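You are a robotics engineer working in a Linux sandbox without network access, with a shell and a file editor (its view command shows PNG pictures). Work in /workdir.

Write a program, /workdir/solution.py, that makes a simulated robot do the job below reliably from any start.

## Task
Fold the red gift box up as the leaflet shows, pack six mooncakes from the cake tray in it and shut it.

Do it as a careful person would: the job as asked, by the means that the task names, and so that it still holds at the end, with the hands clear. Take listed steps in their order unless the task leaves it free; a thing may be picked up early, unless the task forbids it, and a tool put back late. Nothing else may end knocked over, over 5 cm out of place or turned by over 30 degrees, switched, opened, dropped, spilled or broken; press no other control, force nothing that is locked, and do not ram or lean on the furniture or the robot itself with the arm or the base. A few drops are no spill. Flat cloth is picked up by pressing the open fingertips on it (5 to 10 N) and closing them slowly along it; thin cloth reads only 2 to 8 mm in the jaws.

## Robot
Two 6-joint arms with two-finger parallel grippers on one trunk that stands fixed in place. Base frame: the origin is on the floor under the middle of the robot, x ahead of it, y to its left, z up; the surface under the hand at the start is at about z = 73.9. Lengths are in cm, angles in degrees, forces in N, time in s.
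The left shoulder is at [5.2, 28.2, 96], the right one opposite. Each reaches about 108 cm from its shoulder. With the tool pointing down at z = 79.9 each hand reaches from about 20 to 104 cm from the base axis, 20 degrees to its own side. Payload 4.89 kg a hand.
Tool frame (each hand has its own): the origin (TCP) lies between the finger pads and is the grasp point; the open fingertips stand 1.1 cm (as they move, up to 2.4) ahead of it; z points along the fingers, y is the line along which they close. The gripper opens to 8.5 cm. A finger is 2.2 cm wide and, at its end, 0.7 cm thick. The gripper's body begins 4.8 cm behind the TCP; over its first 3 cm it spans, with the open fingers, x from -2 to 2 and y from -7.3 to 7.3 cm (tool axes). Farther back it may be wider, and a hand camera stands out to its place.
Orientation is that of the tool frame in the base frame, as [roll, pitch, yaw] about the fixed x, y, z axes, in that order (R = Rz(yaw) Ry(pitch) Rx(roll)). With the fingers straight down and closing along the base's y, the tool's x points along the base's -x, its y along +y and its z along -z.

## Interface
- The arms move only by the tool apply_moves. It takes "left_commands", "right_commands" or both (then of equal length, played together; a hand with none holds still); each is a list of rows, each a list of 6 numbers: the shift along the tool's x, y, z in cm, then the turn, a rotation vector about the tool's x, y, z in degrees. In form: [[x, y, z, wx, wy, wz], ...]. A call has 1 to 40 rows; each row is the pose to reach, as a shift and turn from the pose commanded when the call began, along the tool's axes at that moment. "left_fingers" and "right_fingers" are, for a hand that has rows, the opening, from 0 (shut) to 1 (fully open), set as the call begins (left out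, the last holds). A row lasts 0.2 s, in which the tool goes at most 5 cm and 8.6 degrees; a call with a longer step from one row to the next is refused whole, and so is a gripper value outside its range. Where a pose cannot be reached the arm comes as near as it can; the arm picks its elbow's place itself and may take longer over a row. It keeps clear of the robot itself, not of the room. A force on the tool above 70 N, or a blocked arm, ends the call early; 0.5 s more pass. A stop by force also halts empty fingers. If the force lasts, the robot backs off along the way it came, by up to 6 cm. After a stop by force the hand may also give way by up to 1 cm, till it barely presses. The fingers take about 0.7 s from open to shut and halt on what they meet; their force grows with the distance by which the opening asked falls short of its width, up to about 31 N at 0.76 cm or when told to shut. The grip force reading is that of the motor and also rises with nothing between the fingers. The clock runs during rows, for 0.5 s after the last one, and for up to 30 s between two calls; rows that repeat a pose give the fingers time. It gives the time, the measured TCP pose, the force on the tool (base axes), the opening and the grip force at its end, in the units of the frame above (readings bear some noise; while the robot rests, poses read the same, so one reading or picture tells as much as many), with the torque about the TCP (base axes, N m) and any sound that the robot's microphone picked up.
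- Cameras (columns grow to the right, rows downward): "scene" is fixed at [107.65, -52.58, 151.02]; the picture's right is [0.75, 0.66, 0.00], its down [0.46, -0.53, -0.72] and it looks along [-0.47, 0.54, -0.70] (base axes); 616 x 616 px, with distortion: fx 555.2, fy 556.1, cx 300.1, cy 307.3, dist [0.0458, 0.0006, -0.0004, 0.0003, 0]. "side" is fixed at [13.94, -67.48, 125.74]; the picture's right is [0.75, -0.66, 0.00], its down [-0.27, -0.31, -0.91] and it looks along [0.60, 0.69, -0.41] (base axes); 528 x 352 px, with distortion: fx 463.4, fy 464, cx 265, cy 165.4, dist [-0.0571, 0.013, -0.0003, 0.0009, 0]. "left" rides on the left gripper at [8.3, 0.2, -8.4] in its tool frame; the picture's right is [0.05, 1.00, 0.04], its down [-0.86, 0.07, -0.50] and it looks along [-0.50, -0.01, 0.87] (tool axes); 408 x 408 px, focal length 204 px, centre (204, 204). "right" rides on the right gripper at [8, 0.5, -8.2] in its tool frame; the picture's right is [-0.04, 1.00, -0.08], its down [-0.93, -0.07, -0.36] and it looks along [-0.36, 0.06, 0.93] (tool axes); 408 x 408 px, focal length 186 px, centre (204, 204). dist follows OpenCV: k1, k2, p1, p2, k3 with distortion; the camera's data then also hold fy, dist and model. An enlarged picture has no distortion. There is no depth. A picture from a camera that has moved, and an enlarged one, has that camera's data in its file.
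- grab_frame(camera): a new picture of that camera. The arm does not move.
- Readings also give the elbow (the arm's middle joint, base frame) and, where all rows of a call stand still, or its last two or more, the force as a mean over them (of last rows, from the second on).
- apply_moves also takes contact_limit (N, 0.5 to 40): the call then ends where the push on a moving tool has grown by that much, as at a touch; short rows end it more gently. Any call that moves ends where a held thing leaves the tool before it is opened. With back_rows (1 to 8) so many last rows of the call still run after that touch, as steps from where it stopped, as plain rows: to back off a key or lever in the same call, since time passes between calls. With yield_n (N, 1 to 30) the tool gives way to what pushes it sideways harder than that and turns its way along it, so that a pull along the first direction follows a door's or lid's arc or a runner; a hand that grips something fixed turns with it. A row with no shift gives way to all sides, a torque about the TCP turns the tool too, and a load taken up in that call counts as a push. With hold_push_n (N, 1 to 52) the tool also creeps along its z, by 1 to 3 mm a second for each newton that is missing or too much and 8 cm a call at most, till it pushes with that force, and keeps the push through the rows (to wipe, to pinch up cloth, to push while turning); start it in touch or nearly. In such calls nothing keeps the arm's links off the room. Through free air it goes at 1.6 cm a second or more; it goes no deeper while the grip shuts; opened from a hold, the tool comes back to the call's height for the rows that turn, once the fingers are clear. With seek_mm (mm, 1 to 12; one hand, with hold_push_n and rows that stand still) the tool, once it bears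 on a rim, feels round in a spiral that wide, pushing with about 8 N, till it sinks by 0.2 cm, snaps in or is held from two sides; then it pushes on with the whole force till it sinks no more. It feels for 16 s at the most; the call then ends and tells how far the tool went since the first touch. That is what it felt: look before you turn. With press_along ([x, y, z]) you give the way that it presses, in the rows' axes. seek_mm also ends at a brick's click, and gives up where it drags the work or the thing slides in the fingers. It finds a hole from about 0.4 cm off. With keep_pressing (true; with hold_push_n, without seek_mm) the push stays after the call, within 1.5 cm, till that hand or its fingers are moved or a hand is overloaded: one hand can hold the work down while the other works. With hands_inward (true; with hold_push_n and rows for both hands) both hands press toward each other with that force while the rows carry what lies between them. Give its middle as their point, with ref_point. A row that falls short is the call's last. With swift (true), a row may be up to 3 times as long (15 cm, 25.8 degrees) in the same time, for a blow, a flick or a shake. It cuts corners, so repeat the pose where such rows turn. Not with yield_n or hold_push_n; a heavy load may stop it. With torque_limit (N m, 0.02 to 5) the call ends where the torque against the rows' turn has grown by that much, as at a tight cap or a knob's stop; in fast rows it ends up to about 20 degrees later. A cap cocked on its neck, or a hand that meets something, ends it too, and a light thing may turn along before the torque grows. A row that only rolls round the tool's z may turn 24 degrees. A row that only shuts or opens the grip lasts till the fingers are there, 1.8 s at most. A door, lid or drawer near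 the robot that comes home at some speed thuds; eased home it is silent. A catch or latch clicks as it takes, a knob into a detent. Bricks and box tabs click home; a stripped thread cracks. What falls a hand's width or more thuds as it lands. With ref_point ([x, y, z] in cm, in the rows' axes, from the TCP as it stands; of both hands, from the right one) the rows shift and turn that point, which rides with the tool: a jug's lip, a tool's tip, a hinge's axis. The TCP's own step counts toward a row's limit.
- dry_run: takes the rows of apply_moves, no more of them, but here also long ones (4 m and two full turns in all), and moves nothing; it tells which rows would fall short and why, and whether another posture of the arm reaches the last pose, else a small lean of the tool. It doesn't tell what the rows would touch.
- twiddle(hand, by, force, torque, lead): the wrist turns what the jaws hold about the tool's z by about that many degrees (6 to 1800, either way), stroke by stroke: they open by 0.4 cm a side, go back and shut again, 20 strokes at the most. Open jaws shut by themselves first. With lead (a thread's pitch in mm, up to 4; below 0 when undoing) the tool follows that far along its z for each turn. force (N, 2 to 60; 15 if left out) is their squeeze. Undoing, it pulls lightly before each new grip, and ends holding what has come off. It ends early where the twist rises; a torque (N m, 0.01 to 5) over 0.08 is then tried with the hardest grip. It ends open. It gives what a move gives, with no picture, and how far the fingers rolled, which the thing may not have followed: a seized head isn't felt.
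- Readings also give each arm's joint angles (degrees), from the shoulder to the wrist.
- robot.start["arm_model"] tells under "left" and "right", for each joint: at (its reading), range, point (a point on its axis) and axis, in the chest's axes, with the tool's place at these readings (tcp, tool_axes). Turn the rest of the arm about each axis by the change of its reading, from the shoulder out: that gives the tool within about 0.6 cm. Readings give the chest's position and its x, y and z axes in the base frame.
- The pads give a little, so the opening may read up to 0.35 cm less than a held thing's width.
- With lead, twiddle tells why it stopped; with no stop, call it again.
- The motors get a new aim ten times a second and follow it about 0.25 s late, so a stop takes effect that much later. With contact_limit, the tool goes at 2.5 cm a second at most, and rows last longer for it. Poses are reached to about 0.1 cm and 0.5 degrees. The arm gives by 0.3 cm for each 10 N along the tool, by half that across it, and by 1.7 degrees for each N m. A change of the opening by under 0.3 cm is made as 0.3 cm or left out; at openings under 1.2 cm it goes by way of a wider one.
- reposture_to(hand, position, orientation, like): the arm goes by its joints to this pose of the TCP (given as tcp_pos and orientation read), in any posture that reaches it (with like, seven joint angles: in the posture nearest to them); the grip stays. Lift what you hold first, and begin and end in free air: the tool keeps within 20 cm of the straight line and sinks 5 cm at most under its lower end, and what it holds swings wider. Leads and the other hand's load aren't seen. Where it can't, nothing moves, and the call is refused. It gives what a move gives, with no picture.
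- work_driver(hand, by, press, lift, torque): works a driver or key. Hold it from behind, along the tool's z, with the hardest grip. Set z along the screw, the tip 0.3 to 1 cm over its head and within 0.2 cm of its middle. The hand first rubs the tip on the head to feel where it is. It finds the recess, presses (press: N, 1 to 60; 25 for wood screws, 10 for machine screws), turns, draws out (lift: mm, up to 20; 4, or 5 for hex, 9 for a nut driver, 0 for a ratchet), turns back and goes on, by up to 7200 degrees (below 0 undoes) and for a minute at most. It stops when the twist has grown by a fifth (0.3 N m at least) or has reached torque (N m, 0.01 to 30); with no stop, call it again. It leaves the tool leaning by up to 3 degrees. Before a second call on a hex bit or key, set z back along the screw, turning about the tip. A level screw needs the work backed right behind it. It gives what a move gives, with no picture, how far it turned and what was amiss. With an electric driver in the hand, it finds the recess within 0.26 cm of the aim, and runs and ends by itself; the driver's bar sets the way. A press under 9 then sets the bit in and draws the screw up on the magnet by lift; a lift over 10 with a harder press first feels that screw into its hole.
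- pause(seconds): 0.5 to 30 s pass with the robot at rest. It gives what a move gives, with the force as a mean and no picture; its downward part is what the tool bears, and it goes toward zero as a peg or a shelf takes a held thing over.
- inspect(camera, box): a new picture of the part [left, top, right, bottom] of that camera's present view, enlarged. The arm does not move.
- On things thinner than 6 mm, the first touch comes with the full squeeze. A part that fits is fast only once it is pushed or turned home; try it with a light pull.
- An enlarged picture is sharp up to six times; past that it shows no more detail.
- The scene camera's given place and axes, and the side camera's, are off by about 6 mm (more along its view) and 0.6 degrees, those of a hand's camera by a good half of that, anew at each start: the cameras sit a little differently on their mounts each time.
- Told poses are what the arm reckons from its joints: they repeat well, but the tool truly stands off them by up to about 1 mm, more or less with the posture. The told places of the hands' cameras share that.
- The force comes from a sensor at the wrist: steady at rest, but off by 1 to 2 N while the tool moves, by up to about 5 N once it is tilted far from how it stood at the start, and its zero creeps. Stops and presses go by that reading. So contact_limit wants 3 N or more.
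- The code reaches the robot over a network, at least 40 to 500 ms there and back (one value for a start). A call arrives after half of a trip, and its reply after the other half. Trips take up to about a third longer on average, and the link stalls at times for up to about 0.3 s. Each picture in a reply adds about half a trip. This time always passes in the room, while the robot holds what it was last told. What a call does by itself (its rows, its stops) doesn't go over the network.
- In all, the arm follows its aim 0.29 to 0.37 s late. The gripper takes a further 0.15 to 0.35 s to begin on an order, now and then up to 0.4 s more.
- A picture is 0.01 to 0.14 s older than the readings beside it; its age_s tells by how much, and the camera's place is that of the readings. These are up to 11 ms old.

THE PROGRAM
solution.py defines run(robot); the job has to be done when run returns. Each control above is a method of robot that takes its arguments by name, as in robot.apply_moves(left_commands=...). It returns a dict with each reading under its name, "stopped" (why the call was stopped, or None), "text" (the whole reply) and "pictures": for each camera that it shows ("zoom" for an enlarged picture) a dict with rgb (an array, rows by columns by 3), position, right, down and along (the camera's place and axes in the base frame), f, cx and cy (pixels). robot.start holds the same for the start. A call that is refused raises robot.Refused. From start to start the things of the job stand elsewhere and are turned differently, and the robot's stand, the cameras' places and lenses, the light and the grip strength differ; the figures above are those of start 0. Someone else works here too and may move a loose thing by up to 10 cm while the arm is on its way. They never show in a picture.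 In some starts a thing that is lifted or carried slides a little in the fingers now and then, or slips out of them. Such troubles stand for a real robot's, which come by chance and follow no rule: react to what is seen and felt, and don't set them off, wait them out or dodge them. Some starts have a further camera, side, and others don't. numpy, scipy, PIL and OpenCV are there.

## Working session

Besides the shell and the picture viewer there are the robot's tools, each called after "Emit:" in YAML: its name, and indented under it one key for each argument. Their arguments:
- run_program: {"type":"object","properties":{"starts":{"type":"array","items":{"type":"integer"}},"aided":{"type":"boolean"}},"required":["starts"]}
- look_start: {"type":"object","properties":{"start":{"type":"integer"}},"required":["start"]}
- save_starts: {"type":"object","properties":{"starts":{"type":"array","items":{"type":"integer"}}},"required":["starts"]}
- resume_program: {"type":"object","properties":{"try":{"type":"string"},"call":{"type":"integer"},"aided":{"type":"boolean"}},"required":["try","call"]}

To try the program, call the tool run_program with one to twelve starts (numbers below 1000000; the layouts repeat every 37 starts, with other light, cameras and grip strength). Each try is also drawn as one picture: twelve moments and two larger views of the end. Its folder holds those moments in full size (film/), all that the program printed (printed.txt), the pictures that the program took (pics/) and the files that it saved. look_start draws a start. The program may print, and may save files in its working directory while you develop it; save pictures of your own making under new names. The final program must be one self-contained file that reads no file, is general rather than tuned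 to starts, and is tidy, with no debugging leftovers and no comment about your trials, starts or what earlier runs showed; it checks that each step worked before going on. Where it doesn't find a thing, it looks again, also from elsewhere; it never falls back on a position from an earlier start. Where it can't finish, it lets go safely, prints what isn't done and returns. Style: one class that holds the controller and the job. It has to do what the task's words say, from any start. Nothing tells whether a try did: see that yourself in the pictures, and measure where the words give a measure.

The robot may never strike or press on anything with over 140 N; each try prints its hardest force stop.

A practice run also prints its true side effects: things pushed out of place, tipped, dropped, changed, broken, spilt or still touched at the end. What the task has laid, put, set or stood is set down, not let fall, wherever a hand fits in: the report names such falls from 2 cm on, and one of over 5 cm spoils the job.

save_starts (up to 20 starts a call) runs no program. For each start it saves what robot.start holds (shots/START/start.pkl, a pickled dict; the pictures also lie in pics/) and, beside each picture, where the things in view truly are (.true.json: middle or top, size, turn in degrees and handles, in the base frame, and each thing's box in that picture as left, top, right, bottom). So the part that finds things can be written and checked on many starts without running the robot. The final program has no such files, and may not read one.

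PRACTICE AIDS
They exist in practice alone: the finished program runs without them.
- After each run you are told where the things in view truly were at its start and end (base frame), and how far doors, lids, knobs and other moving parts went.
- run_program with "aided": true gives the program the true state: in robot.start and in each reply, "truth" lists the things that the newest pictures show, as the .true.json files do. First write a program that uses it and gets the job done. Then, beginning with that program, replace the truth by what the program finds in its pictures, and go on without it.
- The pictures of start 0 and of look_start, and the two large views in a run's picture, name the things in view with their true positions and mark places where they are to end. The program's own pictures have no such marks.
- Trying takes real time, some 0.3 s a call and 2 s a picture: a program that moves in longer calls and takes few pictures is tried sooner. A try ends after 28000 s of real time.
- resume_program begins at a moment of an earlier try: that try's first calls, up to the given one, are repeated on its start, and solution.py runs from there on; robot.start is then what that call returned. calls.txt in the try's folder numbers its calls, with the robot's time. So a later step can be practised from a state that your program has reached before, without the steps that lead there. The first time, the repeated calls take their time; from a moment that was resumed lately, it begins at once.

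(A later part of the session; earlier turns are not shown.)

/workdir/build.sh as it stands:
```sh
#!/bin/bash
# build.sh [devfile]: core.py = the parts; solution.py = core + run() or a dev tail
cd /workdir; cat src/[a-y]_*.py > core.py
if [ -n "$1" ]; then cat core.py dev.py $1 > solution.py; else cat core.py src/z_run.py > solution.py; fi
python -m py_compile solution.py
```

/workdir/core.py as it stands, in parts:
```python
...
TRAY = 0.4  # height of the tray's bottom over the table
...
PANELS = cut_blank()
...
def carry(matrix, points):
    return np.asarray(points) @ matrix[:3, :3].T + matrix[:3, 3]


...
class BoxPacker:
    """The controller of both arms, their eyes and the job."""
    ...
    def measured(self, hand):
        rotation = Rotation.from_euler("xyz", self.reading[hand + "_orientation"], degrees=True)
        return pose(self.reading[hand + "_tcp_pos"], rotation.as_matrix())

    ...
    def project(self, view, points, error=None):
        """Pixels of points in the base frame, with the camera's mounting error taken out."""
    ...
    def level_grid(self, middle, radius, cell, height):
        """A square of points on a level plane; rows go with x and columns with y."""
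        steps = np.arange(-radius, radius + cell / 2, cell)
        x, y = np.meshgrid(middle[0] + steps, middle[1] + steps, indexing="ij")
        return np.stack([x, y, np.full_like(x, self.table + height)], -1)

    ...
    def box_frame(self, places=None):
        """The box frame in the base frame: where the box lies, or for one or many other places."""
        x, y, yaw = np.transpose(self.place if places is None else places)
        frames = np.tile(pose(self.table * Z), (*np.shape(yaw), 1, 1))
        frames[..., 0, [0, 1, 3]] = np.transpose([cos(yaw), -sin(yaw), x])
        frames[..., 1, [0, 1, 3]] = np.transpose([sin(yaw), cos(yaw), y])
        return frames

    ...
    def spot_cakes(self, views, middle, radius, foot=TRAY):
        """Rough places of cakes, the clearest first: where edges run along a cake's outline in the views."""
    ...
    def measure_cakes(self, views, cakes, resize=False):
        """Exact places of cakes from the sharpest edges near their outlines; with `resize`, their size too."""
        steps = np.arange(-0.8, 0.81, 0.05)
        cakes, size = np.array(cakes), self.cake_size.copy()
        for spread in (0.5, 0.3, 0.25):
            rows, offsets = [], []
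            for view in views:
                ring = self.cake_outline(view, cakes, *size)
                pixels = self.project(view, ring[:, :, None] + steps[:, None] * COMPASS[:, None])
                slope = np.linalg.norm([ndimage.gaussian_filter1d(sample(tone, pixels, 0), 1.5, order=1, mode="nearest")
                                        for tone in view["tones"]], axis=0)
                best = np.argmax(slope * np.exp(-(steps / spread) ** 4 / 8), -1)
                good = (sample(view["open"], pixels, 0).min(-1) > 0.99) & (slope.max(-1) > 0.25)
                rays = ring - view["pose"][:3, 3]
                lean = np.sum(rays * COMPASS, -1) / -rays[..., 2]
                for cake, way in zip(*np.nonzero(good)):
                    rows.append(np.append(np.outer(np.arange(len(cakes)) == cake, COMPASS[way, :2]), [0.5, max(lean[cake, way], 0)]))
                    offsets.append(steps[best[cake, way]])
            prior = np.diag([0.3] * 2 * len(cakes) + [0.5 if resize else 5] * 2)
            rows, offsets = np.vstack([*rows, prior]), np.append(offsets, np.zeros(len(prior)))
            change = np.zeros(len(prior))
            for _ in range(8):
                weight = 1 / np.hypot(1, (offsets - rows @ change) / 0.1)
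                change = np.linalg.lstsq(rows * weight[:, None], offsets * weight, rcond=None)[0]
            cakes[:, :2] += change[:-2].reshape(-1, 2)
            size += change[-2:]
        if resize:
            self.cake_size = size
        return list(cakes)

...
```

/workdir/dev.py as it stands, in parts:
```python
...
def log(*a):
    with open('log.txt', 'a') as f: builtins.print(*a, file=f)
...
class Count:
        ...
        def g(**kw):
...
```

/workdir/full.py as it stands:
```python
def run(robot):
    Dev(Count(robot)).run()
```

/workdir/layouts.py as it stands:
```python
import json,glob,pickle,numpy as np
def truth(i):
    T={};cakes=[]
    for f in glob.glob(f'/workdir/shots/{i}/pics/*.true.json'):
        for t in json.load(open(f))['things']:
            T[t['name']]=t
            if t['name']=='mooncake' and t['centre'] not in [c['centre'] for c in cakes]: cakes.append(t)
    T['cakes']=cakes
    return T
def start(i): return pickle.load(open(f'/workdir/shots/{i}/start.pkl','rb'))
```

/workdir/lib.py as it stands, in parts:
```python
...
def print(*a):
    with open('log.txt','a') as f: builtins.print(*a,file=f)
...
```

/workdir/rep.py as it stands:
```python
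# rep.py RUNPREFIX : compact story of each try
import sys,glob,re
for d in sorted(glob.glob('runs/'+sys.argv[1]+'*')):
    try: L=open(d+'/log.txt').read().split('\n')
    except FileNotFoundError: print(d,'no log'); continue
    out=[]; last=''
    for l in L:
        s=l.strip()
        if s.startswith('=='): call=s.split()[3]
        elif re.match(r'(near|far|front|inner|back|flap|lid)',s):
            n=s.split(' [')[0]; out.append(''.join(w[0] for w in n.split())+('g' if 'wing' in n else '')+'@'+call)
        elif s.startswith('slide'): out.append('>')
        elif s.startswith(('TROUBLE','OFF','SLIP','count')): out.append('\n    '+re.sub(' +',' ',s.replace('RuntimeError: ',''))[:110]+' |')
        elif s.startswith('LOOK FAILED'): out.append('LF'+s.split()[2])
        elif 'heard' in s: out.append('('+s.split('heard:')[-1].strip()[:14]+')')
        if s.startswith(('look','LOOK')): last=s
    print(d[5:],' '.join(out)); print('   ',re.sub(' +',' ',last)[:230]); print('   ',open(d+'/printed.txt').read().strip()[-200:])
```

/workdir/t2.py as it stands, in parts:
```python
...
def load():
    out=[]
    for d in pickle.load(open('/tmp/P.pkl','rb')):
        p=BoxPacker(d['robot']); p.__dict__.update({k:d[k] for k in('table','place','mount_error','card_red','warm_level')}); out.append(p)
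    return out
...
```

Emit:
run_program:
  starts: [0,5,16,9]
  aided: true

```text
start 0: the program ran to its end; ended at 585 s after 333 calls; force stops 0; side effects: none; picture: runs/029_start0/film.png
truly, at the start (base frame, cm): red gift box middle [67.4, 15.2, 74.0], turned 3.0 degrees; mooncake middle [66.9, -23.0, 75.7], turned -58.0 degrees; red gift box inside top [67.4, 15.3, 74.1], turned 3.0 degrees; mooncake middle [73.3, -24.4, 75.7], turned -155.0 degrees; mooncake middle [62.5, -12.3, 75.7], turned 74.0 degrees; mooncake middle [60.5, -21.4, 75.7], turned 23.0 degrees; mooncake middle [75.4, -16.6, 75.7], turned -60.0 degrees; mooncake middle [69.0, -15.6, 75.7], turned 54.0 degrees; red gift box back wall middle [67.0, 25.0, 74.0], turned to -0.0 degrees (shut 90.0, open 0.0); red gift box right back ear middle [79.1, 25.5, 74.0], turned to 0.0 degrees (shut 90.0, open 0.0); red gift box lid middle [66.5, 34.4, 74.0], turned to 0.0 degrees (shut 90.0, open 0.0); red gift box right lid wing middle [77.7, 35.3, 74.0], turned to 0.0 degrees (shut 90.0, open 0.0); red gift box right side middle [79.6, 15.8, 74.0], turned to 0.0 degrees (shut 90.0, open 0.0); gift box leaflet middle [95.3, 24.3, 87.2], turned -89.0 degrees; red gift box left back ear middle [54.8, 24.4, 74.0], turned to 0.0 degrees (shut 90.0, open 0.0); red gift box left lid wing middle [55.3, 34.3, 74.0], turned to 0.0 degrees (shut 90.0, open 0.0)
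truly, at the end (base frame, cm): red gift box middle [63.7, 14.8, 74.0], turned -8.0 degrees; mooncake middle [69.7, 16.9, 75.5], turned 75.0 degrees; red gift box inside top [63.8, 14.9, 74.1], turned -8.0 degrees; mooncake middle [68.8, 11.5, 75.5], turned 54.0 degrees; mooncake middle [64.0, 17.4, 75.5], turned -60.0 degrees; mooncake middle [63.4, 12.2, 75.5], turned 22.0 degrees; mooncake middle [58.7, 18.2, 75.5], turned -56.0 degrees; mooncake middle [57.9, 12.9, 75.5], turned -156.0 degrees; red gift box lid middle [63.8, 15.4, 79.5], turned to 89.8 degrees (shut 90.0, open 0.0); red gift box wall top middle [62.8, 7.9, 79.3], turned to 84.7 degrees (shut 90.0, open 0.0); red gift box lid flap middle [62.9, 8.5, 77.6], turned to 89.7 degrees (shut 90.0, open 0.0); red gift box back wall middle [64.7, 22.1, 76.6], turned to 87.7 degrees (shut 90.0, open 0.0); red gift box inner wall middle [62.8, 8.2, 76.7], turned to 94.4 degrees (shut 90.0, open 0.0); red gift box front wall middle [62.8, 7.7, 76.7], turned to 89.5 degrees (shut 90.0, open 0.0); red gift box right lid wing middle [72.9, 13.7, 77.5], turned to 91.1 degrees (shut 90.0, open 0.0); red gift box left lid wing middle [54.6, 16.2, 77.5], turned to 91.2 degrees (shut 90.0, open 0.0)
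truly, parts that move: red gift box back wall turns from 90 (shut) to 0 (open) degrees: -0 at the start, -0.2 to 90.5 on the way, 87.7 at the end; red gift box right back ear turns from 90 (shut) to 0 (open) degrees: 0 at the start, -39.9 to 171.1 on the way, 92.4 at the end; red gift box lid turns from 90 (shut) to 0 (open) degrees: 0 at the start, -0.3 to 89.8 on the way, 89.8 at the end; red gift box right lid wing turns from 90 (shut) to 0 (open) degrees: 0 at the start, 0 to 172 on the way, 91.1 at the end; red gift box right side turns from 90 (shut) to 0 (open) degrees: 0 at the start, 0 to 154.8 on the way, 89 at the end; red gift box left back ear turns from 90 (shut) to 0 (open) degrees: 0 at the start, -47.1 to 171.7 on the way, 93.2 at the end; red gift box left lid wing turns from 90 (shut) to 0 (open) degrees: 0 at the start, 0 to 172 on the way, 91.2 at the end; red gift box front wall turns from 90 (shut) to 0 (open) degrees: -0 at the start, -0 to 90.5 on the way, 89.5 at the end
The box is folded, packed with six mooncakes and shut.

start 5: the program ran to its end; ended at 597 s after 355 calls; force stops 0; side effects: none; picture: runs/029_start5/film.png
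truly, at the start (base frame, cm): red gift box middle [80.3, 32.7, 73.5], turned 56.0 degrees; mooncake middle [80.0, -4.1, 75.1], turned -104.0 degrees; red gift box inside top [80.2, 32.8, 73.6], turned 56.0 degrees; mooncake middle [95.8, -7.9, 75.1], turned -27.0 degrees; mooncake middle [89.4, -9.4, 75.1], turned 49.0 degrees; mooncake middle [83.0, -9.5, 75.1], turned 160.0 degrees; mooncake middle [94.0, -1.7, 75.1], turned 123.0 degrees; mooncake middle [87.9, -2.3, 75.1], turned -134.0 degrees; red gift box left back ear middle [65.4, 28.0, 73.5], turned to 0.0 degrees (shut 90.0, open 0.0); red gift box left side middle [73.5, 22.6, 73.5], turned to 0.0 degrees (shut 90.0, open 0.0); red gift box back wall middle [72.1, 38.2, 73.5], turned to -0.0 degrees (shut 90.0, open 0.0); red gift box left lid wing middle [57.7, 34.3, 73.5], turned to 0.0 degrees (shut 90.0, open 0.0); red gift box left front ear middle [81.8, 17.1, 73.5], turned to -0.0 degrees (shut 90.0, open 0.0); red gift box lid middle [64.3, 43.4, 73.5], turned to -0.0 degrees (shut 90.0, open 0.0); red gift box front wall middle [88.5, 27.3, 73.5], turned to -0.0 degrees (shut 90.0, open 0.0); cake tray middle [88.5, -5.0, 73.9], turned 108.0 degrees
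truly, at the end (base frame, cm): red gift box middle [77.2, 11.7, 73.5], turned 4.0 degrees; mooncake middle [82.6, 15.2, 74.9], turned 123.0 degrees; red gift box inside top [77.2, 11.8, 73.6], turned 4.0 degrees; mooncake middle [82.8, 9.6, 74.9], turned -12.0 degrees; mooncake middle [77.1, 14.5, 74.9], turned -118.0 degrees; mooncake middle [77.4, 9.1, 74.9], turned -135.0 degrees; mooncake middle [71.5, 13.9, 74.9], turned 160.0 degrees; mooncake middle [71.9, 8.8, 74.9], turned 50.0 degrees; red gift box lid middle [77.2, 12.1, 78.8], turned to 90.5 degrees (shut 90.0, open 0.0); red gift box wall top middle [77.8, 4.7, 78.8], turned to 85.0 degrees (shut 90.0, open 0.0); red gift box lid flap middle [77.7, 5.3, 76.7], turned to 89.5 degrees (shut 90.0, open 0.0); red gift box back wall middle [76.6, 18.9, 76.1], turned to 89.0 degrees (shut 90.0, open 0.0); red gift box inner wall middle [77.7, 5.0, 76.2], turned to 94.1 degrees (shut 90.0, open 0.0); red gift box front wall middle [77.8, 4.5, 76.1], turned to 89.5 degrees (shut 90.0, open 0.0); red gift box right lid wing middle [86.4, 12.5, 76.8], turned to 90.5 degrees (shut 90.0, open 0.0); red gift box left lid wing middle [68.0, 11.0, 76.8], turned to 90.4 degrees (shut 90.0, open 0.0)
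truly, parts that move: red gift box left back ear turns from 90 (shut) to 0 (open) degrees: 0 at the start, -38.9 to 170.9 on the way, 92.2 at the end; red gift box left side turns from 90 (shut) to 0 (open) degrees: 0 at the start, 0 to 154.6 on the way, 89 at the end; red gift box back wall turns from 90 (shut) to 0 (open) degrees: -0 at the start, -0.5 to 90.5 on the way, 89 at the end; red gift box left lid wing turns from 90 (shut) to 0 (open) degrees: 0 at the start, 0 to 172 on the way, 90.4 at the end; red gift box left front ear turns from 90 (shut) to 0 (open) degrees: -0 at the start, -39 to 171 on the way, 89.6 at the end; red gift box lid turns from 90 (shut) to 0 (open) degrees: -0 at the start, -0.2 to 90.5 on the way, 90.5 at the end; red gift box front wall turns from 90 (shut) to 0 (open) degrees: -0 at the start, -0 to 90.5 on the way, 89.5 at the end; red gift box right side turns from 90 (shut) to 0 (open) degrees: -0 at the start, -0 to 154.5 on the way, 89 at the end
The box is folded, packed with six mooncakes and shut.

start 16: the program ran to its end; ended at 566 s after 342 calls; force stops 0; side effects: none; picture: runs/029_start16/film.png
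truly, at the start (base frame, cm): red gift box middle [73.5, 25.9, 75.0], turned 17.0 degrees; mooncake middle [77.9, -35.4, 76.6], turned -140.0 degrees; red gift box inside top [73.5, 26.0, 75.1], turned 17.0 degrees; mooncake middle [78.6, -19.6, 76.6], turned 78.0 degrees; mooncake middle [76.6, -26.7, 76.6], turned -73.0 degrees; mooncake middle [70.2, -35.3, 76.6], turned 147.0 degrees; mooncake middle [68.1, -18.4, 76.6], turned -73.0 degrees; mooncake middle [69.4, -23.7, 76.6], turned -29.0 degrees; red gift box left front ear middle [64.6, 12.9, 75.0], turned to -0.0 degrees (shut 90.0, open 0.0); red gift box left side middle [61.8, 22.4, 75.0], turned to -0.0 degrees (shut 90.0, open 0.0); red gift box wall top middle [77.1, 13.7, 75.0], turned to -0.0 degrees (shut 90.0, open 0.0); red gift box inner wall middle [77.9, 11.1, 75.0], turned to -0.0 degrees (shut 90.0, open 0.0); red gift box front wall middle [76.3, 16.5, 75.0], turned to -0.0 degrees (shut 90.0, open 0.0); red gift box left back ear middle [59.0, 31.8, 75.0], turned to 0.0 degrees (shut 90.0, open 0.0); cake tray middle [73.6, -26.2, 75.4], turned -1.0 degrees; red gift box back wall middle [70.7, 35.3, 75.0], turned to -0.0 degrees (shut 90.0, open 0.0)
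truly, at the end (base frame, cm): red gift box middle [72.8, 9.6, 75.0], turned 16.0 degrees; mooncake middle [77.5, 13.8, 76.4], turned -75.0 degrees; red gift box inside top [72.8, 9.7, 75.1], turned 16.0 degrees; mooncake middle [78.7, 8.4, 76.4], turned 77.0 degrees; mooncake middle [72.1, 12.4, 76.4], turned -29.0 degrees; mooncake middle [73.5, 7.1, 76.4], turned -74.0 degrees; mooncake middle [67.0, 10.9, 76.4], turned 147.0 degrees; mooncake middle [68.5, 5.9, 76.4], turned -95.0 degrees; red gift box lid middle [72.6, 10.1, 80.5], turned to 89.5 degrees (shut 90.0, open 0.0); red gift box wall top middle [74.7, 2.8, 80.2], turned to 85.0 degrees (shut 90.0, open 0.0); red gift box lid flap middle [74.5, 3.4, 78.6], turned to 89.9 degrees (shut 90.0, open 0.0); red gift box back wall middle [70.8, 16.6, 77.6], turned to 87.7 degrees (shut 90.0, open 0.0); red gift box front wall middle [74.8, 2.6, 77.6], turned to 89.5 degrees (shut 90.0, open 0.0); red gift box inner wall middle [74.6, 3.1, 77.6], turned to 94.2 degrees (shut 90.0, open 0.0); red gift box right lid wing middle [81.6, 12.2, 78.5], turned to 90.9 degrees (shut 90.0, open 0.0); red gift box left lid wing middle [63.9, 7.2, 78.5], turned to 90.8 degrees (shut 90.0, open 0.0)
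truly, parts that move: red gift box left front ear turns from 90 (shut) to 0 (open) degrees: -0 at the start, -46.8 to 171.4 on the way, 89.6 at the end; red gift box left side turns from 90 (shut) to 0 (open) degrees: -0 at the start, -0 to 156.6 on the way, 89 at the end; red gift box wall top turns from 90 (shut) to 0 (open) degrees: -0 at the start, -0 to 102.1 on the way, 85 at the end; red gift box inner wall turns from 90 (shut) to 0 (open) degrees: -0 at the start, -0 to 106.2 on the way, 94.2 at the end; red gift box front wall turns from 90 (shut) to 0 (open) degrees: -0 at the start, -0 to 90.5 on the way, 89.5 at the end; red gift box left back ear turns from 90 (shut) to 0 (open) degrees: 0 at the start, -46.7 to 171.8 on the way, 92.6 at the end; red gift box back wall turns from 90 (shut) to 0 (open) degrees: -0 at the start, -0.2 to 90.5 on the way, 87.7 at the end; red gift box right side turns from 90 (shut) to 0 (open) degrees: -0 at the start, -0 to 154.4 on the way, 89 at the end
The box is folded, packed with six mooncakes and shut.

start 9: the program ran to its end; ended at 484 s after 239 calls; force stops 0; side effects: none; picture: runs/029_start9/film.png
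truly, at the start (base frame, cm): red gift box middle [71.4, -17.3, 74.0], turned -10.0 degrees; mooncake middle [69.2, -39.9, 75.7], turned -98.0 degrees; red gift box inside top [71.5, -17.2, 74.1], turned -10.0 degrees; mooncake middle [69.1, -46.7, 75.6], turned 73.0 degrees; mooncake middle [82.8, -43.9, 75.7], turned 155.0 degrees; mooncake middle [80.8, -51.4, 75.6], turned 60.0 degrees; mooncake middle [74.7, -47.0, 75.6], turned 39.0 degrees; mooncake middle [76.0, -41.1, 75.7], turned -155.0 degrees; red gift box left back ear middle [61.1, -5.6, 74.0], turned to 0.0 degrees (shut 90.0, open 0.0); red gift box left lid wing middle [63.6, 3.9, 74.0], turned to 0.0 degrees (shut 90.0, open 0.0); red gift box left side middle [59.4, -15.2, 74.0], turned to -0.0 degrees (shut 90.0, open 0.0); red gift box back wall middle [73.1, -7.6, 74.0], turned to 0.0 degrees (shut 90.0, open 0.0); red gift box lid middle [74.7, 1.7, 74.0], turned to 0.0 degrees (shut 90.0, open 0.0); red gift box left front ear middle [57.8, -25.0, 74.0], turned to -0.0 degrees (shut 90.0, open 0.0); red gift box lid flap middle [76.2, 10.6, 74.0], turned to 0.0 degrees (shut 90.0, open 0.0); red gift box front wall middle [69.8, -27.0, 74.0], turned to -0.0 degrees (shut 90.0, open 0.0)
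truly, at the end (base frame, cm): red gift box middle [68.7, -14.6, 74.0], turned -9.0 degrees; mooncake middle [67.2, -37.2, 75.7], turned -98.0 degrees; red gift box inside top [68.7, -14.5, 74.1], turned -9.0 degrees; mooncake middle [67.1, -44.1, 75.6], turned 74.0 degrees; mooncake middle [80.8, -41.3, 75.7], turned 155.0 degrees; mooncake middle [78.8, -48.8, 75.6], turned 60.0 degrees; mooncake middle [72.7, -44.3, 75.6], turned 39.0 degrees; mooncake middle [74.0, -38.5, 75.7], turned -155.0 degrees; red gift box inner wall middle [66.3, -29.9, 74.0], turned to 0.0 degrees (shut 90.0, open 0.0); red gift box right back ear middle [76.8, -9.0, 76.8], turned to 93.5 degrees (shut 90.0, open 0.0); red gift box left back ear middle [62.7, -6.8, 76.8], turned to 93.3 degrees (shut 90.0, open 0.0); red gift box wall top middle [66.7, -27.1, 74.0], turned to -0.0 degrees (shut 90.0, open 0.0); red gift box back wall middle [70.3, -4.9, 74.0], turned to 0.0 degrees (shut 90.0, open 0.0); red gift box right side middle [78.5, -16.2, 76.6], turned to 83.4 degrees (shut 90.0, open 0.0); red gift box left side middle [58.9, -13.1, 76.6], turned to 83.4 degrees (shut 90.0, open 0.0); red gift box right front ear middle [74.5, -22.5, 76.9], turned to 92.6 degrees (shut 90.0, open 0.0)
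truly, parts that move: red gift box left back ear turns from 90 (shut) to 0 (open) degrees: 0 at the start, -45.4 to 170.4 on the way, 93.3 at the end; red gift box left lid wing turns from 90 (shut) to 0 (open) degrees: 0 at the start, 0 to 0 on the way, 0 at the end; red gift box left side turns from 90 (shut) to 0 (open) degrees: -0 at the start, -0 to 156.2 on the way, 83.4 at the end; red gift box back wall turns from 90 (shut) to 0 (open) degrees: 0 at the start, -0.3 to 0 on the way, 0 at the end; red gift box lid turns from 90 (shut) to 0 (open) degrees: 0 at the start, 0 to 0.1 on the way, -0 at the end; red gift box left front ear turns from 90 (shut) to 0 (open) degrees: -0 at the start, -45.5 to 170.7 on the way, 93.7 at the end; red gift box lid flap turns from 90 (shut) to 0 (open) degrees: 0 at the start, 0 to 0 on the way, 0 at the end; red gift box front wall turns from 90 (shut) to 0 (open) degrees: -0 at the start, -0.9 to -0 on the way, -0 at the end
Not done, as the front wall did not stay folded. Still to fold: front wall, inner wall, near wing, far wing, flap, back wall, lid. Cakes still to pack: 6.
```

```bash
cd /workdir && python rep.py 029; grep -E "grip|cakes|spot" runs/029_start0/log.txt | cut -c1-200 | head -30
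```

```text
029_start0 ns@14 > fs@30 nfe@58 ffe@74 nbe@90 fbe@106 fw@122 iw@137 nwg@156 fwg@172 f@188 bw@204 l@220 l@236 l@247 l@258 l@269 
    TROUBLE 276 the jaws found no cake | l@281 l@297 
    count: empty 0 astray [] | l@315
    look 333 [63.78 14.85 -8.09] err [ 0.08 0.05 -0.09] 249/258 171/197 153/157 fw=72/90 bw=87/88 l=90/90 f=92/90 ns=86 nwg=96/91 nbe=84 fs=87 fwg=93/91 fbe=93
    The box is folded, packed with six mooncakes and shut.
029_start16 fs@14 > ns@30 nfe@58 ffe@74 nbe@90 fbe@106 fw@122 iw@137 nwg@156 f@172 > fwg@188 bw@216 
    OFF 223 crease_back left [1.6 2.2] [ -6.3 -11.5 40.3] | 
    OFF 224 hold left [1.8 1.3] [-9.26 13.3 38.18] | 
    TROUBLE 224 the jaws found no wall to hold | bw@229 l@245 l@263 l@274 l@285 l@297 l@308 
    count: empty 0 astray [] | l@324
    look 342 [72.74 9.62 15.81] err [-0.06 0.02 -0.19] 230/258 166/199 36/71 fw=66/90 bw=89/88 l=88/90 f=92/90 ns=87 nwg=95/91 nbe=85 fs=87 fwg=96/91 fbe=90
    The box is folded, packed with six mooncakes and shut.
029_start5 > fs@14 > ns@42 nfe@70 ffe@86 nbe@102 fbe@118 > fw@134 iw@161 fwg@183 f@199 > nwg@215 bw@243 l@259 l@275 l@286 l@297 l@310 l@321 
    count: empty 0 astray [] | l@337
    look 355 [77.14 11.85 4.58] err [-0.06 0.15 0.58] 267/275 190/212 68/70 fw=87/90 bw=89/89 l=90/90 f=92/90 ns=88 nwg=93/90 nbe=85 fs=89 fwg=95/90 fbe=85
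    The box is folded, packed with six mooncakes and shut.
029_start9 fs@14 > ns@30 nfe@58 ffe@74 nbe@90 fbe@106 fw@122 
    OFF 129 hook_edge right [1.2 0.4] [-6.87 0.18 29.51] | 
    TROUBLE 137 the front wall did not stay folded | fw@142 
    OFF 149 hook_edge right [1.3 0.4] [-6.28 -0.04 28.97] | 
    TROUBLE 157 the front wall did not stay folded | fw@162 
    OFF 169 hook_edge right [1.2 0.4] [-6.54 -0.33 27.79] | 
    TROUBLE 177 the front wall did not stay folded | fw@182 
    OFF 189 hook_edge right [1.2 0.4] [-6.91 0.4 27.8 ] | 
    TROUBLE 197 the front wall did not stay folded | fw@202 
    OFF 209 hook_edge right [1.2 0.4] [-6.8 -0.3 28.64] | 
    TROUBLE 217 the front wall did not stay folded | fw@222 
    OFF 229 hook_edge right [1.2 0.5] [-6.14 0.84 28.89] | 
    TROUBLE 237 the front wall did not stay folded |
    look 237 [ 68.72 -14.7 -9.15] err [ 0.02 -0.1 -0.15] 99/101 51/72 115/117 fw=0 ns=84/83 nfe=98 nbe=96/93 fs=83/83 ffe=93/93 fbe=95/94
    Not done, as the front wall did not stay folded. Still to fold: front wall, inner wall, near wing, far wing, flap, back wall, lid. Cakes still to pack: 6.
   spot 14 [0.79 0.76 0.68 0.66 0.65 0.64]
   spot 225 [0.82 0.82 0.79 0.77 0.77 0.72 0.36]
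   cakes [[-0.02, -0.21], [0.08, 0.04], [-0.02, 0.09], [-0.17, -0.06], [-0.07, 0.09], [-0.02, -0.01]] [4.6 2.6] [4.9, 4.9, 2.7]
   spot 227 [0.67]
   cakes [[-0.02, -0.26]] [4.6 2.6] [4.9, 4.9, 2.7]
   grip 4.61 6.8 lean 0
   spot 238 [0.8  0.65]
   cakes [[-0.02, 0.04]] [4.6 2.6] [4.9, 4.9, 2.7]
   grip 4.64 3.1 lean 0
   spot 249 [0.81 0.36]
   cakes [[0.08, 0.04]] [4.6 2.6] [4.9, 4.9, 2.7]
   grip 4.64 5.6 lean 0
   spot 260 [0.79]
   cakes [[-0.02, 0.09]] [4.6 2.6] [4.9, 4.9, 2.7]
   grip 4.64 2.0 lean 0
   spot 271 [0.79]
   cakes [[0.08, -0.06]] [4.6 2.6] [4.9, 4.9, 2.7]
   spot 286 [0.84 0.8 ]
   cakes [[-0.21, 0.16], [-0.16, 0.01]] [4.6 2.6] [4.9, 4.9, 2.7]
   spot 288 [0.81 0.54]
   cakes [[0.04, 0.16]] [4.6 2.6] [4.9, 4.9, 2.7]
   grip 4.67 6.0 lean 0
   spot 299 [0.8]
   cakes [[0.09, 0.01]] [4.6 2.6] [4.9, 4.9, 2.7]
   grip 4.44 5.9 lean 0
   spot 315 [0.84 0.82 0.8  0.79 0.78 0.76]
```

View /workdir/runs/029_start0/film.png

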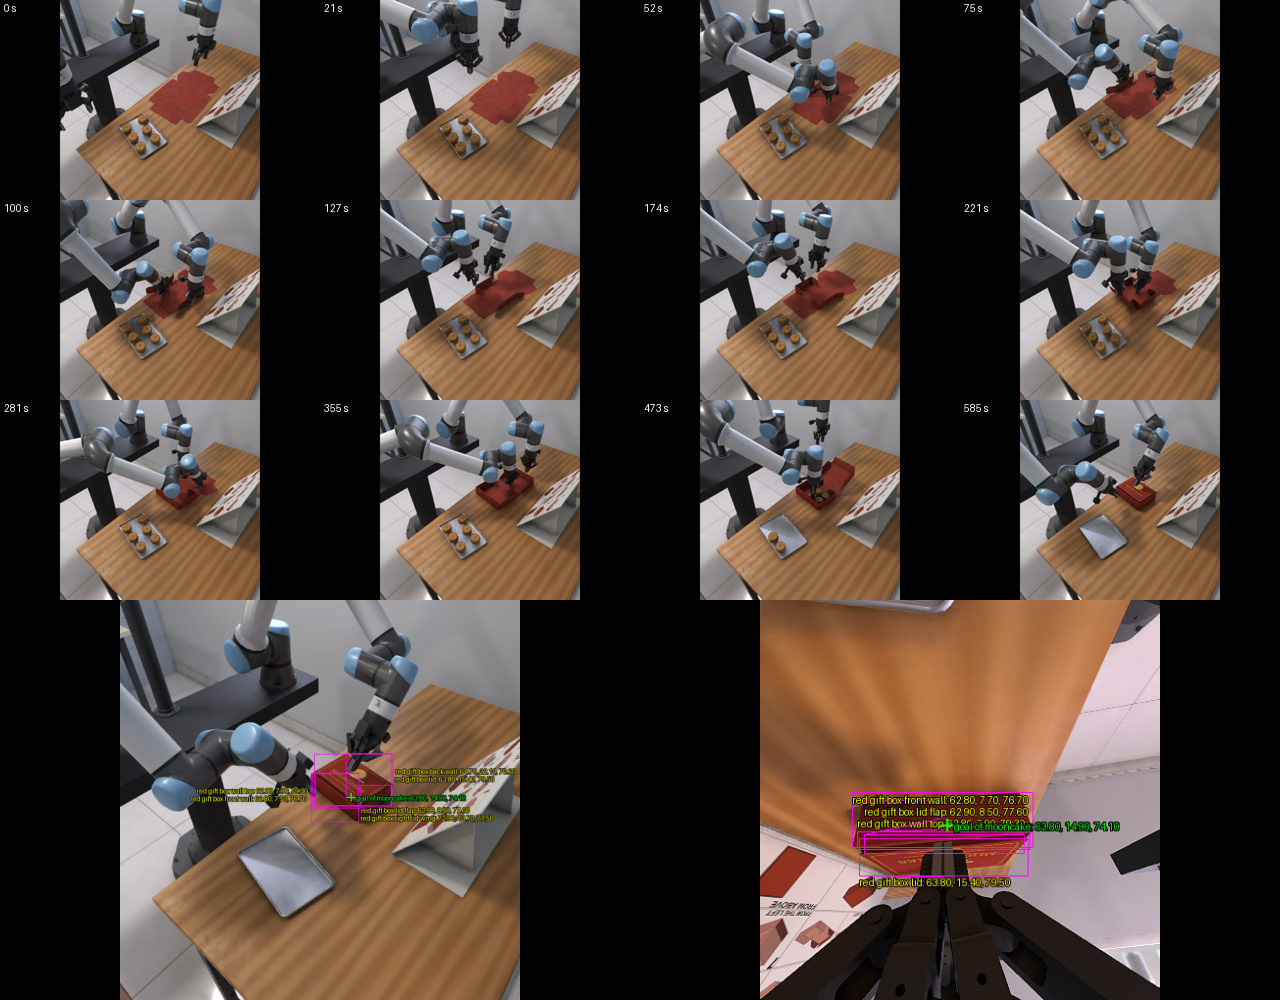

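```bash
cd /workdir && grep -E "pick_cake|lay_cake" runs/029_start0/moves.txt | sed 's/l\[.*r\[/r[/' | cut -c1-100; for s in 5 16; do grep -E "grip|cakes \[" runs/029_start$s/log.txt | cut -c1-100 | tr '\n' ' ' | sed 's/  */ /g'; echo; done; grep -E "pick_cake" runs/029_start{5,16}/moves.txt | sed 's/.*m \([0-9]*\).* w/\1 w/' | tr '\n' ' '; grep -E "^ *(27[0-7])" runs/029_start0/calls.txt | cut -c1-200
```

```text
 m 228 pick_cake r[ 2.6 -27.3 1.2] F[-0. -0. -0.] w5.85/0.1
 m 229 pick_cake r[ 2.6 -27.3 1.2] F[-0. -0. 1.] w4.61/6.8
 m 230 lay_cake r[5.5 2.8 2.1] F[ 0. -0. -1.] w4.61/6.6
 m 231 lay_cake r[5.5 2.9 1. ] F[-0. -1. -0.] w4.61/7.2
 m 232 lay_cake r[5.5 2.9 1. ] F[-0. -0. -1.] w5.24/0.0
 m 239 pick_cake r[ 9.2 -29.6 1.1] F[-0. -0. -0.] w5.85/0.1
 m 240 pick_cake r[ 9.2 -29.6 1.1] F[-0. -0. -0.] w4.64/3.1
 m 241 lay_cake r[ 5.3 -2.6 2.1] F[-0. -0. -1.] w4.64/2.2
 m 242 lay_cake r[ 5.3 -2.6 0.9] F[-0. -0. -0.] w4.64/2.4
 m 243 lay_cake r[ 5.3 -2.6 0.9] F[-0. -0. -1.] w5.44/0.1
 m 250 pick_cake r[ 15.9 -29.6 1.1] F[-0. -0. -0.] w5.85/0.1
 m 251 pick_cake r[ 15.9 -29.6 1.2] F[-0. -0. 0.] w4.64/5.6
 m 252 lay_cake r[-0.1 2.8 2.1] F[-0. -0. -1.] w4.64/5.9
 m 253 lay_cake r[-0.1 2.7 0.9] F[-1. -0. 0.] w4.64/5.6
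 m 254 lay_cake r[-0.1 2.7 0.9] F[-0. -0. -0.] w5.41/0.1
 m 261 pick_cake r[ 1.6 -36.4 1.2] F[-0. -0. -0.] w5.8/0.1
 m 262 pick_cake r[ 1.6 -36.4 1.2] F[-1. -0. -0.] w4.64/2.0
 m 263 lay_cake r[-0. -2.6 2.1] F[-1. -0. -1.] w4.64/0.9
 m 264 lay_cake r[-0. -2.6 1. ] F[-1. -0. 2.] w4.64/1.9
 m 265 lay_cake r[-0. -2.7 0.9] F[-1. -0. 0.] w5.56/0.1
 m 272 pick_cake r[ 8.3 -37.2 1.2] F[-0. -0. -0.] w5.85/0.0
 m 273 pick_cake r[ 8.3 -37.2 1.2] F[-0. -0. -0.] w4.44/0.0
 m 274 pick_cake r[ 8.3 -37.2 1.2] F[-0. -0. -0.] w4.17/0.0
 m 275 pick_cake r[ 8.3 -37.2 1.2] F[-0. -0. -0.] w3.84/0.0
 m 276 pick_cake r[ 8.3 -37.2 1.2] F[-0. -0. -0.] w3.55/0.0
 m 289 pick_cake r[ 11. -30.9 1.2] F[-0. -0. -0.] w5.85/0.1
 m 290 pick_cake r[ 11. -30.9 1.1] F[-1. -0. 0.] w4.67/6.0
 m 291 lay_cake r[-5.5 2.8 2.1] F[-1. -0. -1.] w4.67/5.8
 m 292 lay_cake r[-5.4 2.8 1. ] F[-1. -0. -0.] w4.67/6.3
 m 293 lay_cake r[-5.4 2.8 1. ] F[-1. 0. -0.] w5.32/0.1
 m 300 pick_cake r[ 14.8 -37.7 1.2] F[-1. -0. -0.] w5.85/0.1
 m 302 pick_cake r[ 14.8 -37.7 1.1] F[-1. 0. 1.] w4.64/0.9
 m 303 pick_cake r[ 14.8 -37.7 1.2] F[-0. 0. 1.] w4.44/5.9
 m 304 lay_cake r[-5.4 -2.6 2.1] F[-0. -0. -1.] w4.44/5.6
 m 305 lay_cake r[-5.5 -2.6 0.9] F[-0. -0. 0.] w4.44/5.4
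 m 306 lay_cake r[-5.5 -2.6 0.8] F[-0. -0. 0.] w5.2/0.0
 cakes [[0.05, 0.12], [-0.1, 0.17], [-0.1, 0.27], [-0.2, 0.22], [0.05, 0.07], [-0.0, 0.27]] [4.6 2 cakes [[-0.07, -0.19]] [4.6 2.6] [4.7, 4.7, 2.6] grip 4.43 2.7 lean 20 cakes [[-0.0, 0.02]] [4.6 2.6] [4.7, 4.7, 2.6] grip 4.47 5.3 lean 12 cakes [[0.05, -0.03]] [4.6 2.6] [4.7, 4.7, 2.6] grip 4.43 2.7 lean 0 cakes [[-0.1, 0.17]] [4.6 2.6] [4.7, 4.7, 2.6] grip 4.2 9.8 lean 0 cakes [[0.05, 0.12]] [4.6 2.6] [4.7, 4.7, 2.6] grip 4.43 3.2 lean 0 cakes [[-0.1, 0.27]] [4.6 2.6] [4.7, 4.7, 2.6] grip 4.47 5.5 lean 0 
 cakes [[-0.11, 0.05], [0.59, -0.25], [-0.16, 0.05], [-0.21, -0.1], [-0.11, 0.2], [-0.11, -0.0]] [ cakes [[-0.11, -0.0]] [4.6 2.6] [4.2, 4.2, 2.6] grip 3.92 5.0 lean 0 cakes [[0.14, 0.2]] [4.6 2.6] [4.2, 4.2, 2.6] grip 3.96 4.6 lean 0 cakes [[-0.16, 0.05]] [4.6 2.6] [4.2, 4.2, 2.6] grip 4.03 5.5 lean 0 cakes [[0.14, 0.05]] [4.6 2.6] [4.2, 4.2, 2.6] grip 3.89 7.1 lean 0 cakes [[0.04, -0.1]] [4.6 2.6] [4.2, 4.2, 2.6] grip 4.03 4.8 lean 0 cakes [[-0.16, -0.0]] [4.6 2.6] [4.2, 4.2, 2.6] grip 4.07 3.9 lean 0 
267 w5.84/0.1 268 w4.43/2.7 278 w5.8/0.1 279 w4.47/5.3 289 w5.84/0.1 290 w4.43/2.7 300 w5.8/0.0 302 w4.41/1.7 303 w4.2/9.8 313 w5.8/0.2 314 w4.43/3.2 324 w5.8/0.1 325 w4.47/5.5 253 w5.8/0.0 254 w4.39/0.0 255 w4.03/1.0 256 w3.92/5.0 266 w5.8/0.0 267 w3.96/4.6 277 w5.83/0.0 278 w4.03/5.5 288 w5.8/0.1 289 w4.03/1.4 290 w3.89/7.1 300 w5.83/0.1 301 w4.03/4.8 311 w5.8/0.1 312 w4.07/3.9 270 477.4 s apply_moves
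271 477.5 s grab_frame
272 481.8 s apply_moves
273 483.6 s apply_moves
274 485.1 s apply_moves
275 486.5 s apply_moves
276 487.9 s apply_moves
277 489.8 s apply_moves
```

```bash
cd /workdir && cat > rv.py <<'EOF'
# rebuilds the program's state and views from a try's folder
import sys,glob,pickle,os; sys.path.insert(0,'/workdir')
from core import *
from PIL import Image
np.set_printoptions(precision=2,suppress=True,linewidth=200)
def many(f):
    out=[]
    with open(f,'rb') as h:
        while True:
            try: out.append(pickle.load(h))
            except EOFError: return out
class Try:
    def __init__(s,run):
        s.d='/workdir/runs/'+run; V=[v for v in many(s.d+'/views.pkl')]
        fs=sorted((f for f in glob.glob(s.d+'/pics/*.png')),key=lambda f:int(os.path.basename(f).split('_')[0]))
        V=[v for v in V if v[0]>0]; fs=fs[len(fs)-len(V):]
        s.V={v[0]:(*v,f) for v,f in zip(V,fs)}
        s.cks=sorted(int(f.split('ck_')[1][:-4]) for f in glob.glob(s.d+'/ck_*'))
    def state(s,n):
        n=max([c for c in s.cks if c<=n] or s.cks[:1]); p=BoxPacker.__new__(BoxPacker); p.__dict__.update(pickle.load(open(f'{s.d}/ck_{n}.pkl','rb')))
        p.room,p.overviews=pickle.load(open(s.d+'/room.pkl','rb')); p.ways={}; return p
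    def rgb(s,n): return np.array(Image.open(s.V[n][4]).convert('RGB'))
    def view(s,p,n):
        _,cam,pic,reading,f=s.V[n]; p.reading=reading; v=p.view(cam,{**pic,'rgb':s.rgb(n)}); v['rgb']=s.rgb(n); return v
def mont(ims,cols=4,S=400):
    o=[]
    for im in ims:
        k=S/max(im.shape[:2]); im=cv2.resize(im,None,fx=k,fy=k,interpolation=cv2.INTER_AREA if k<1 else cv2.INTER_LINEAR); z=np.zeros((S,S,3),np.uint8); z[:im.shape[0],:im.shape[1]]=im[:S,:S]; o.append(z)
    while len(o)%cols: o.append(o[0]*0)
    Image.fromarray(np.vstack([np.hstack(o[i:i+cols]) for i in range(0,len(o),cols)])).save('/workdir/v/m.png')
EOF
sed -i 's/(slope.max(-1) > 0.25)/(slope.max(-1) > 0.0125)/' src/d_room.py && ./build.sh full.py && cat > /tmp/t.py <<'EOF'
import sys; sys.path.insert(0,'/workdir')
from rv import *
from layouts import truth
import re
for run,i in (('029_start0',0),('029_start5',5),('029_start16',16)):
    T=Try(run); ns=[int(l.split()[1]) for l in open(T.d+'/log.txt') if l.startswith('   spot')]
    tc=np.array([c['centre'][:2] for c in truth(i)['cakes']]); n=ns[1]; p=T.state(n)
    vs=[T.view(p,k) for k in sorted(T.V) if k<=n][-3:] if 0 else [T.view(p,k) for k in [k for k in sorted(T.V) if k<=n][-3:]]
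    f=p.spot_cakes(vs,p.tray,26)[:6]; m=np.array(p.measure_cakes(vs[:2],f,True))[:,:2]
    print(run,p.cake_size,truth(i)['cakes'][0]['size'],(m-tc[cdist(m,tc).argmin(1)]).round(2).tolist())
    for n in ns[2:7]:
        v=T.view(p,n); c=np.append(tc[cdist([carry(p.measured('right'),[0,0,2])[:2]],tc).argmin()],TRAY)
        s=[x for x in p.spot_cakes([v],c,4) if np.linalg.norm(x-c)<1]; print((p.measure_cakes([v],s[:1])[0]-c)[:2],end=' ')
    print()
EOF
python /tmp/t.py
```

```text
029_start0 [4.65 2.37] [4.9, 4.9, 2.7] [[0.07, 0.08], [0.21, 0.01], [-0.08, -0.07], [0.0, -0.1], [0.07, -0.1], [-0.02, 0.11]]
[0.09 0.06] [0.06 0.11] [0.09 0.04] [0.06 0.04] [0.02 0.07] 
029_start5 [4.41 2.32] [4.7, 4.7, 2.6] [[0.04, 0.07], [0.02, 0.18], [0.12, 0.14], [-0.04, 0.13], [0.11, 0.16], [0.09, 0.07]]
[0.09 0.19] [0.08 0.09] [-0.05  0.16] [-0.02  0.18] [0.03 0.13] 
029_start16 [4.02 2.39] [4.2, 4.2, 2.6] [[0.06, -0.13], [0.04, -0.23], [-0.07, -0.07], [-0.09, -0.21], [0.0, 0.02], [-0.05, 0.01]]
[0.02 0.09] [0.01 0.12] [0.06 0.05] [0.1 0.1] [0.1  0.01] 
```

```bash
cd /workdir && cat > /tmp/t.py <<'EOF'
import sys; sys.path.insert(0,'/workdir')
from rv import *
ims=[]
for run in ('029_start9','028_start12'):
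    T=Try(run); p=T.state(14); ns=[k for k in sorted(T.V) if k<=14 and T.V[k][1]!='left']
    for n in ns:
        v=T.view(p,n); g=p.level_grid([0,-20],20,.1,0); g[...,2]=0; g=carry(p.box_frame(),g[::-1,::-1])
        px=p.project(v,g).astype(np.float32); im=cv2.remap(v['rgb'],px[...,0],px[...,1],cv2.INTER_LINEAR)
        for P in PANELS.values(): cv2.polylines(im,[np.int32(np.c_[(0-P[3][:,1])*10,(20-P[3][:,0])*10])],True,(0,255,0),1)
        ims.append(im)
mont(ims,4,360)
EOF
python /tmp/t.py
```

```text
(no output)
```

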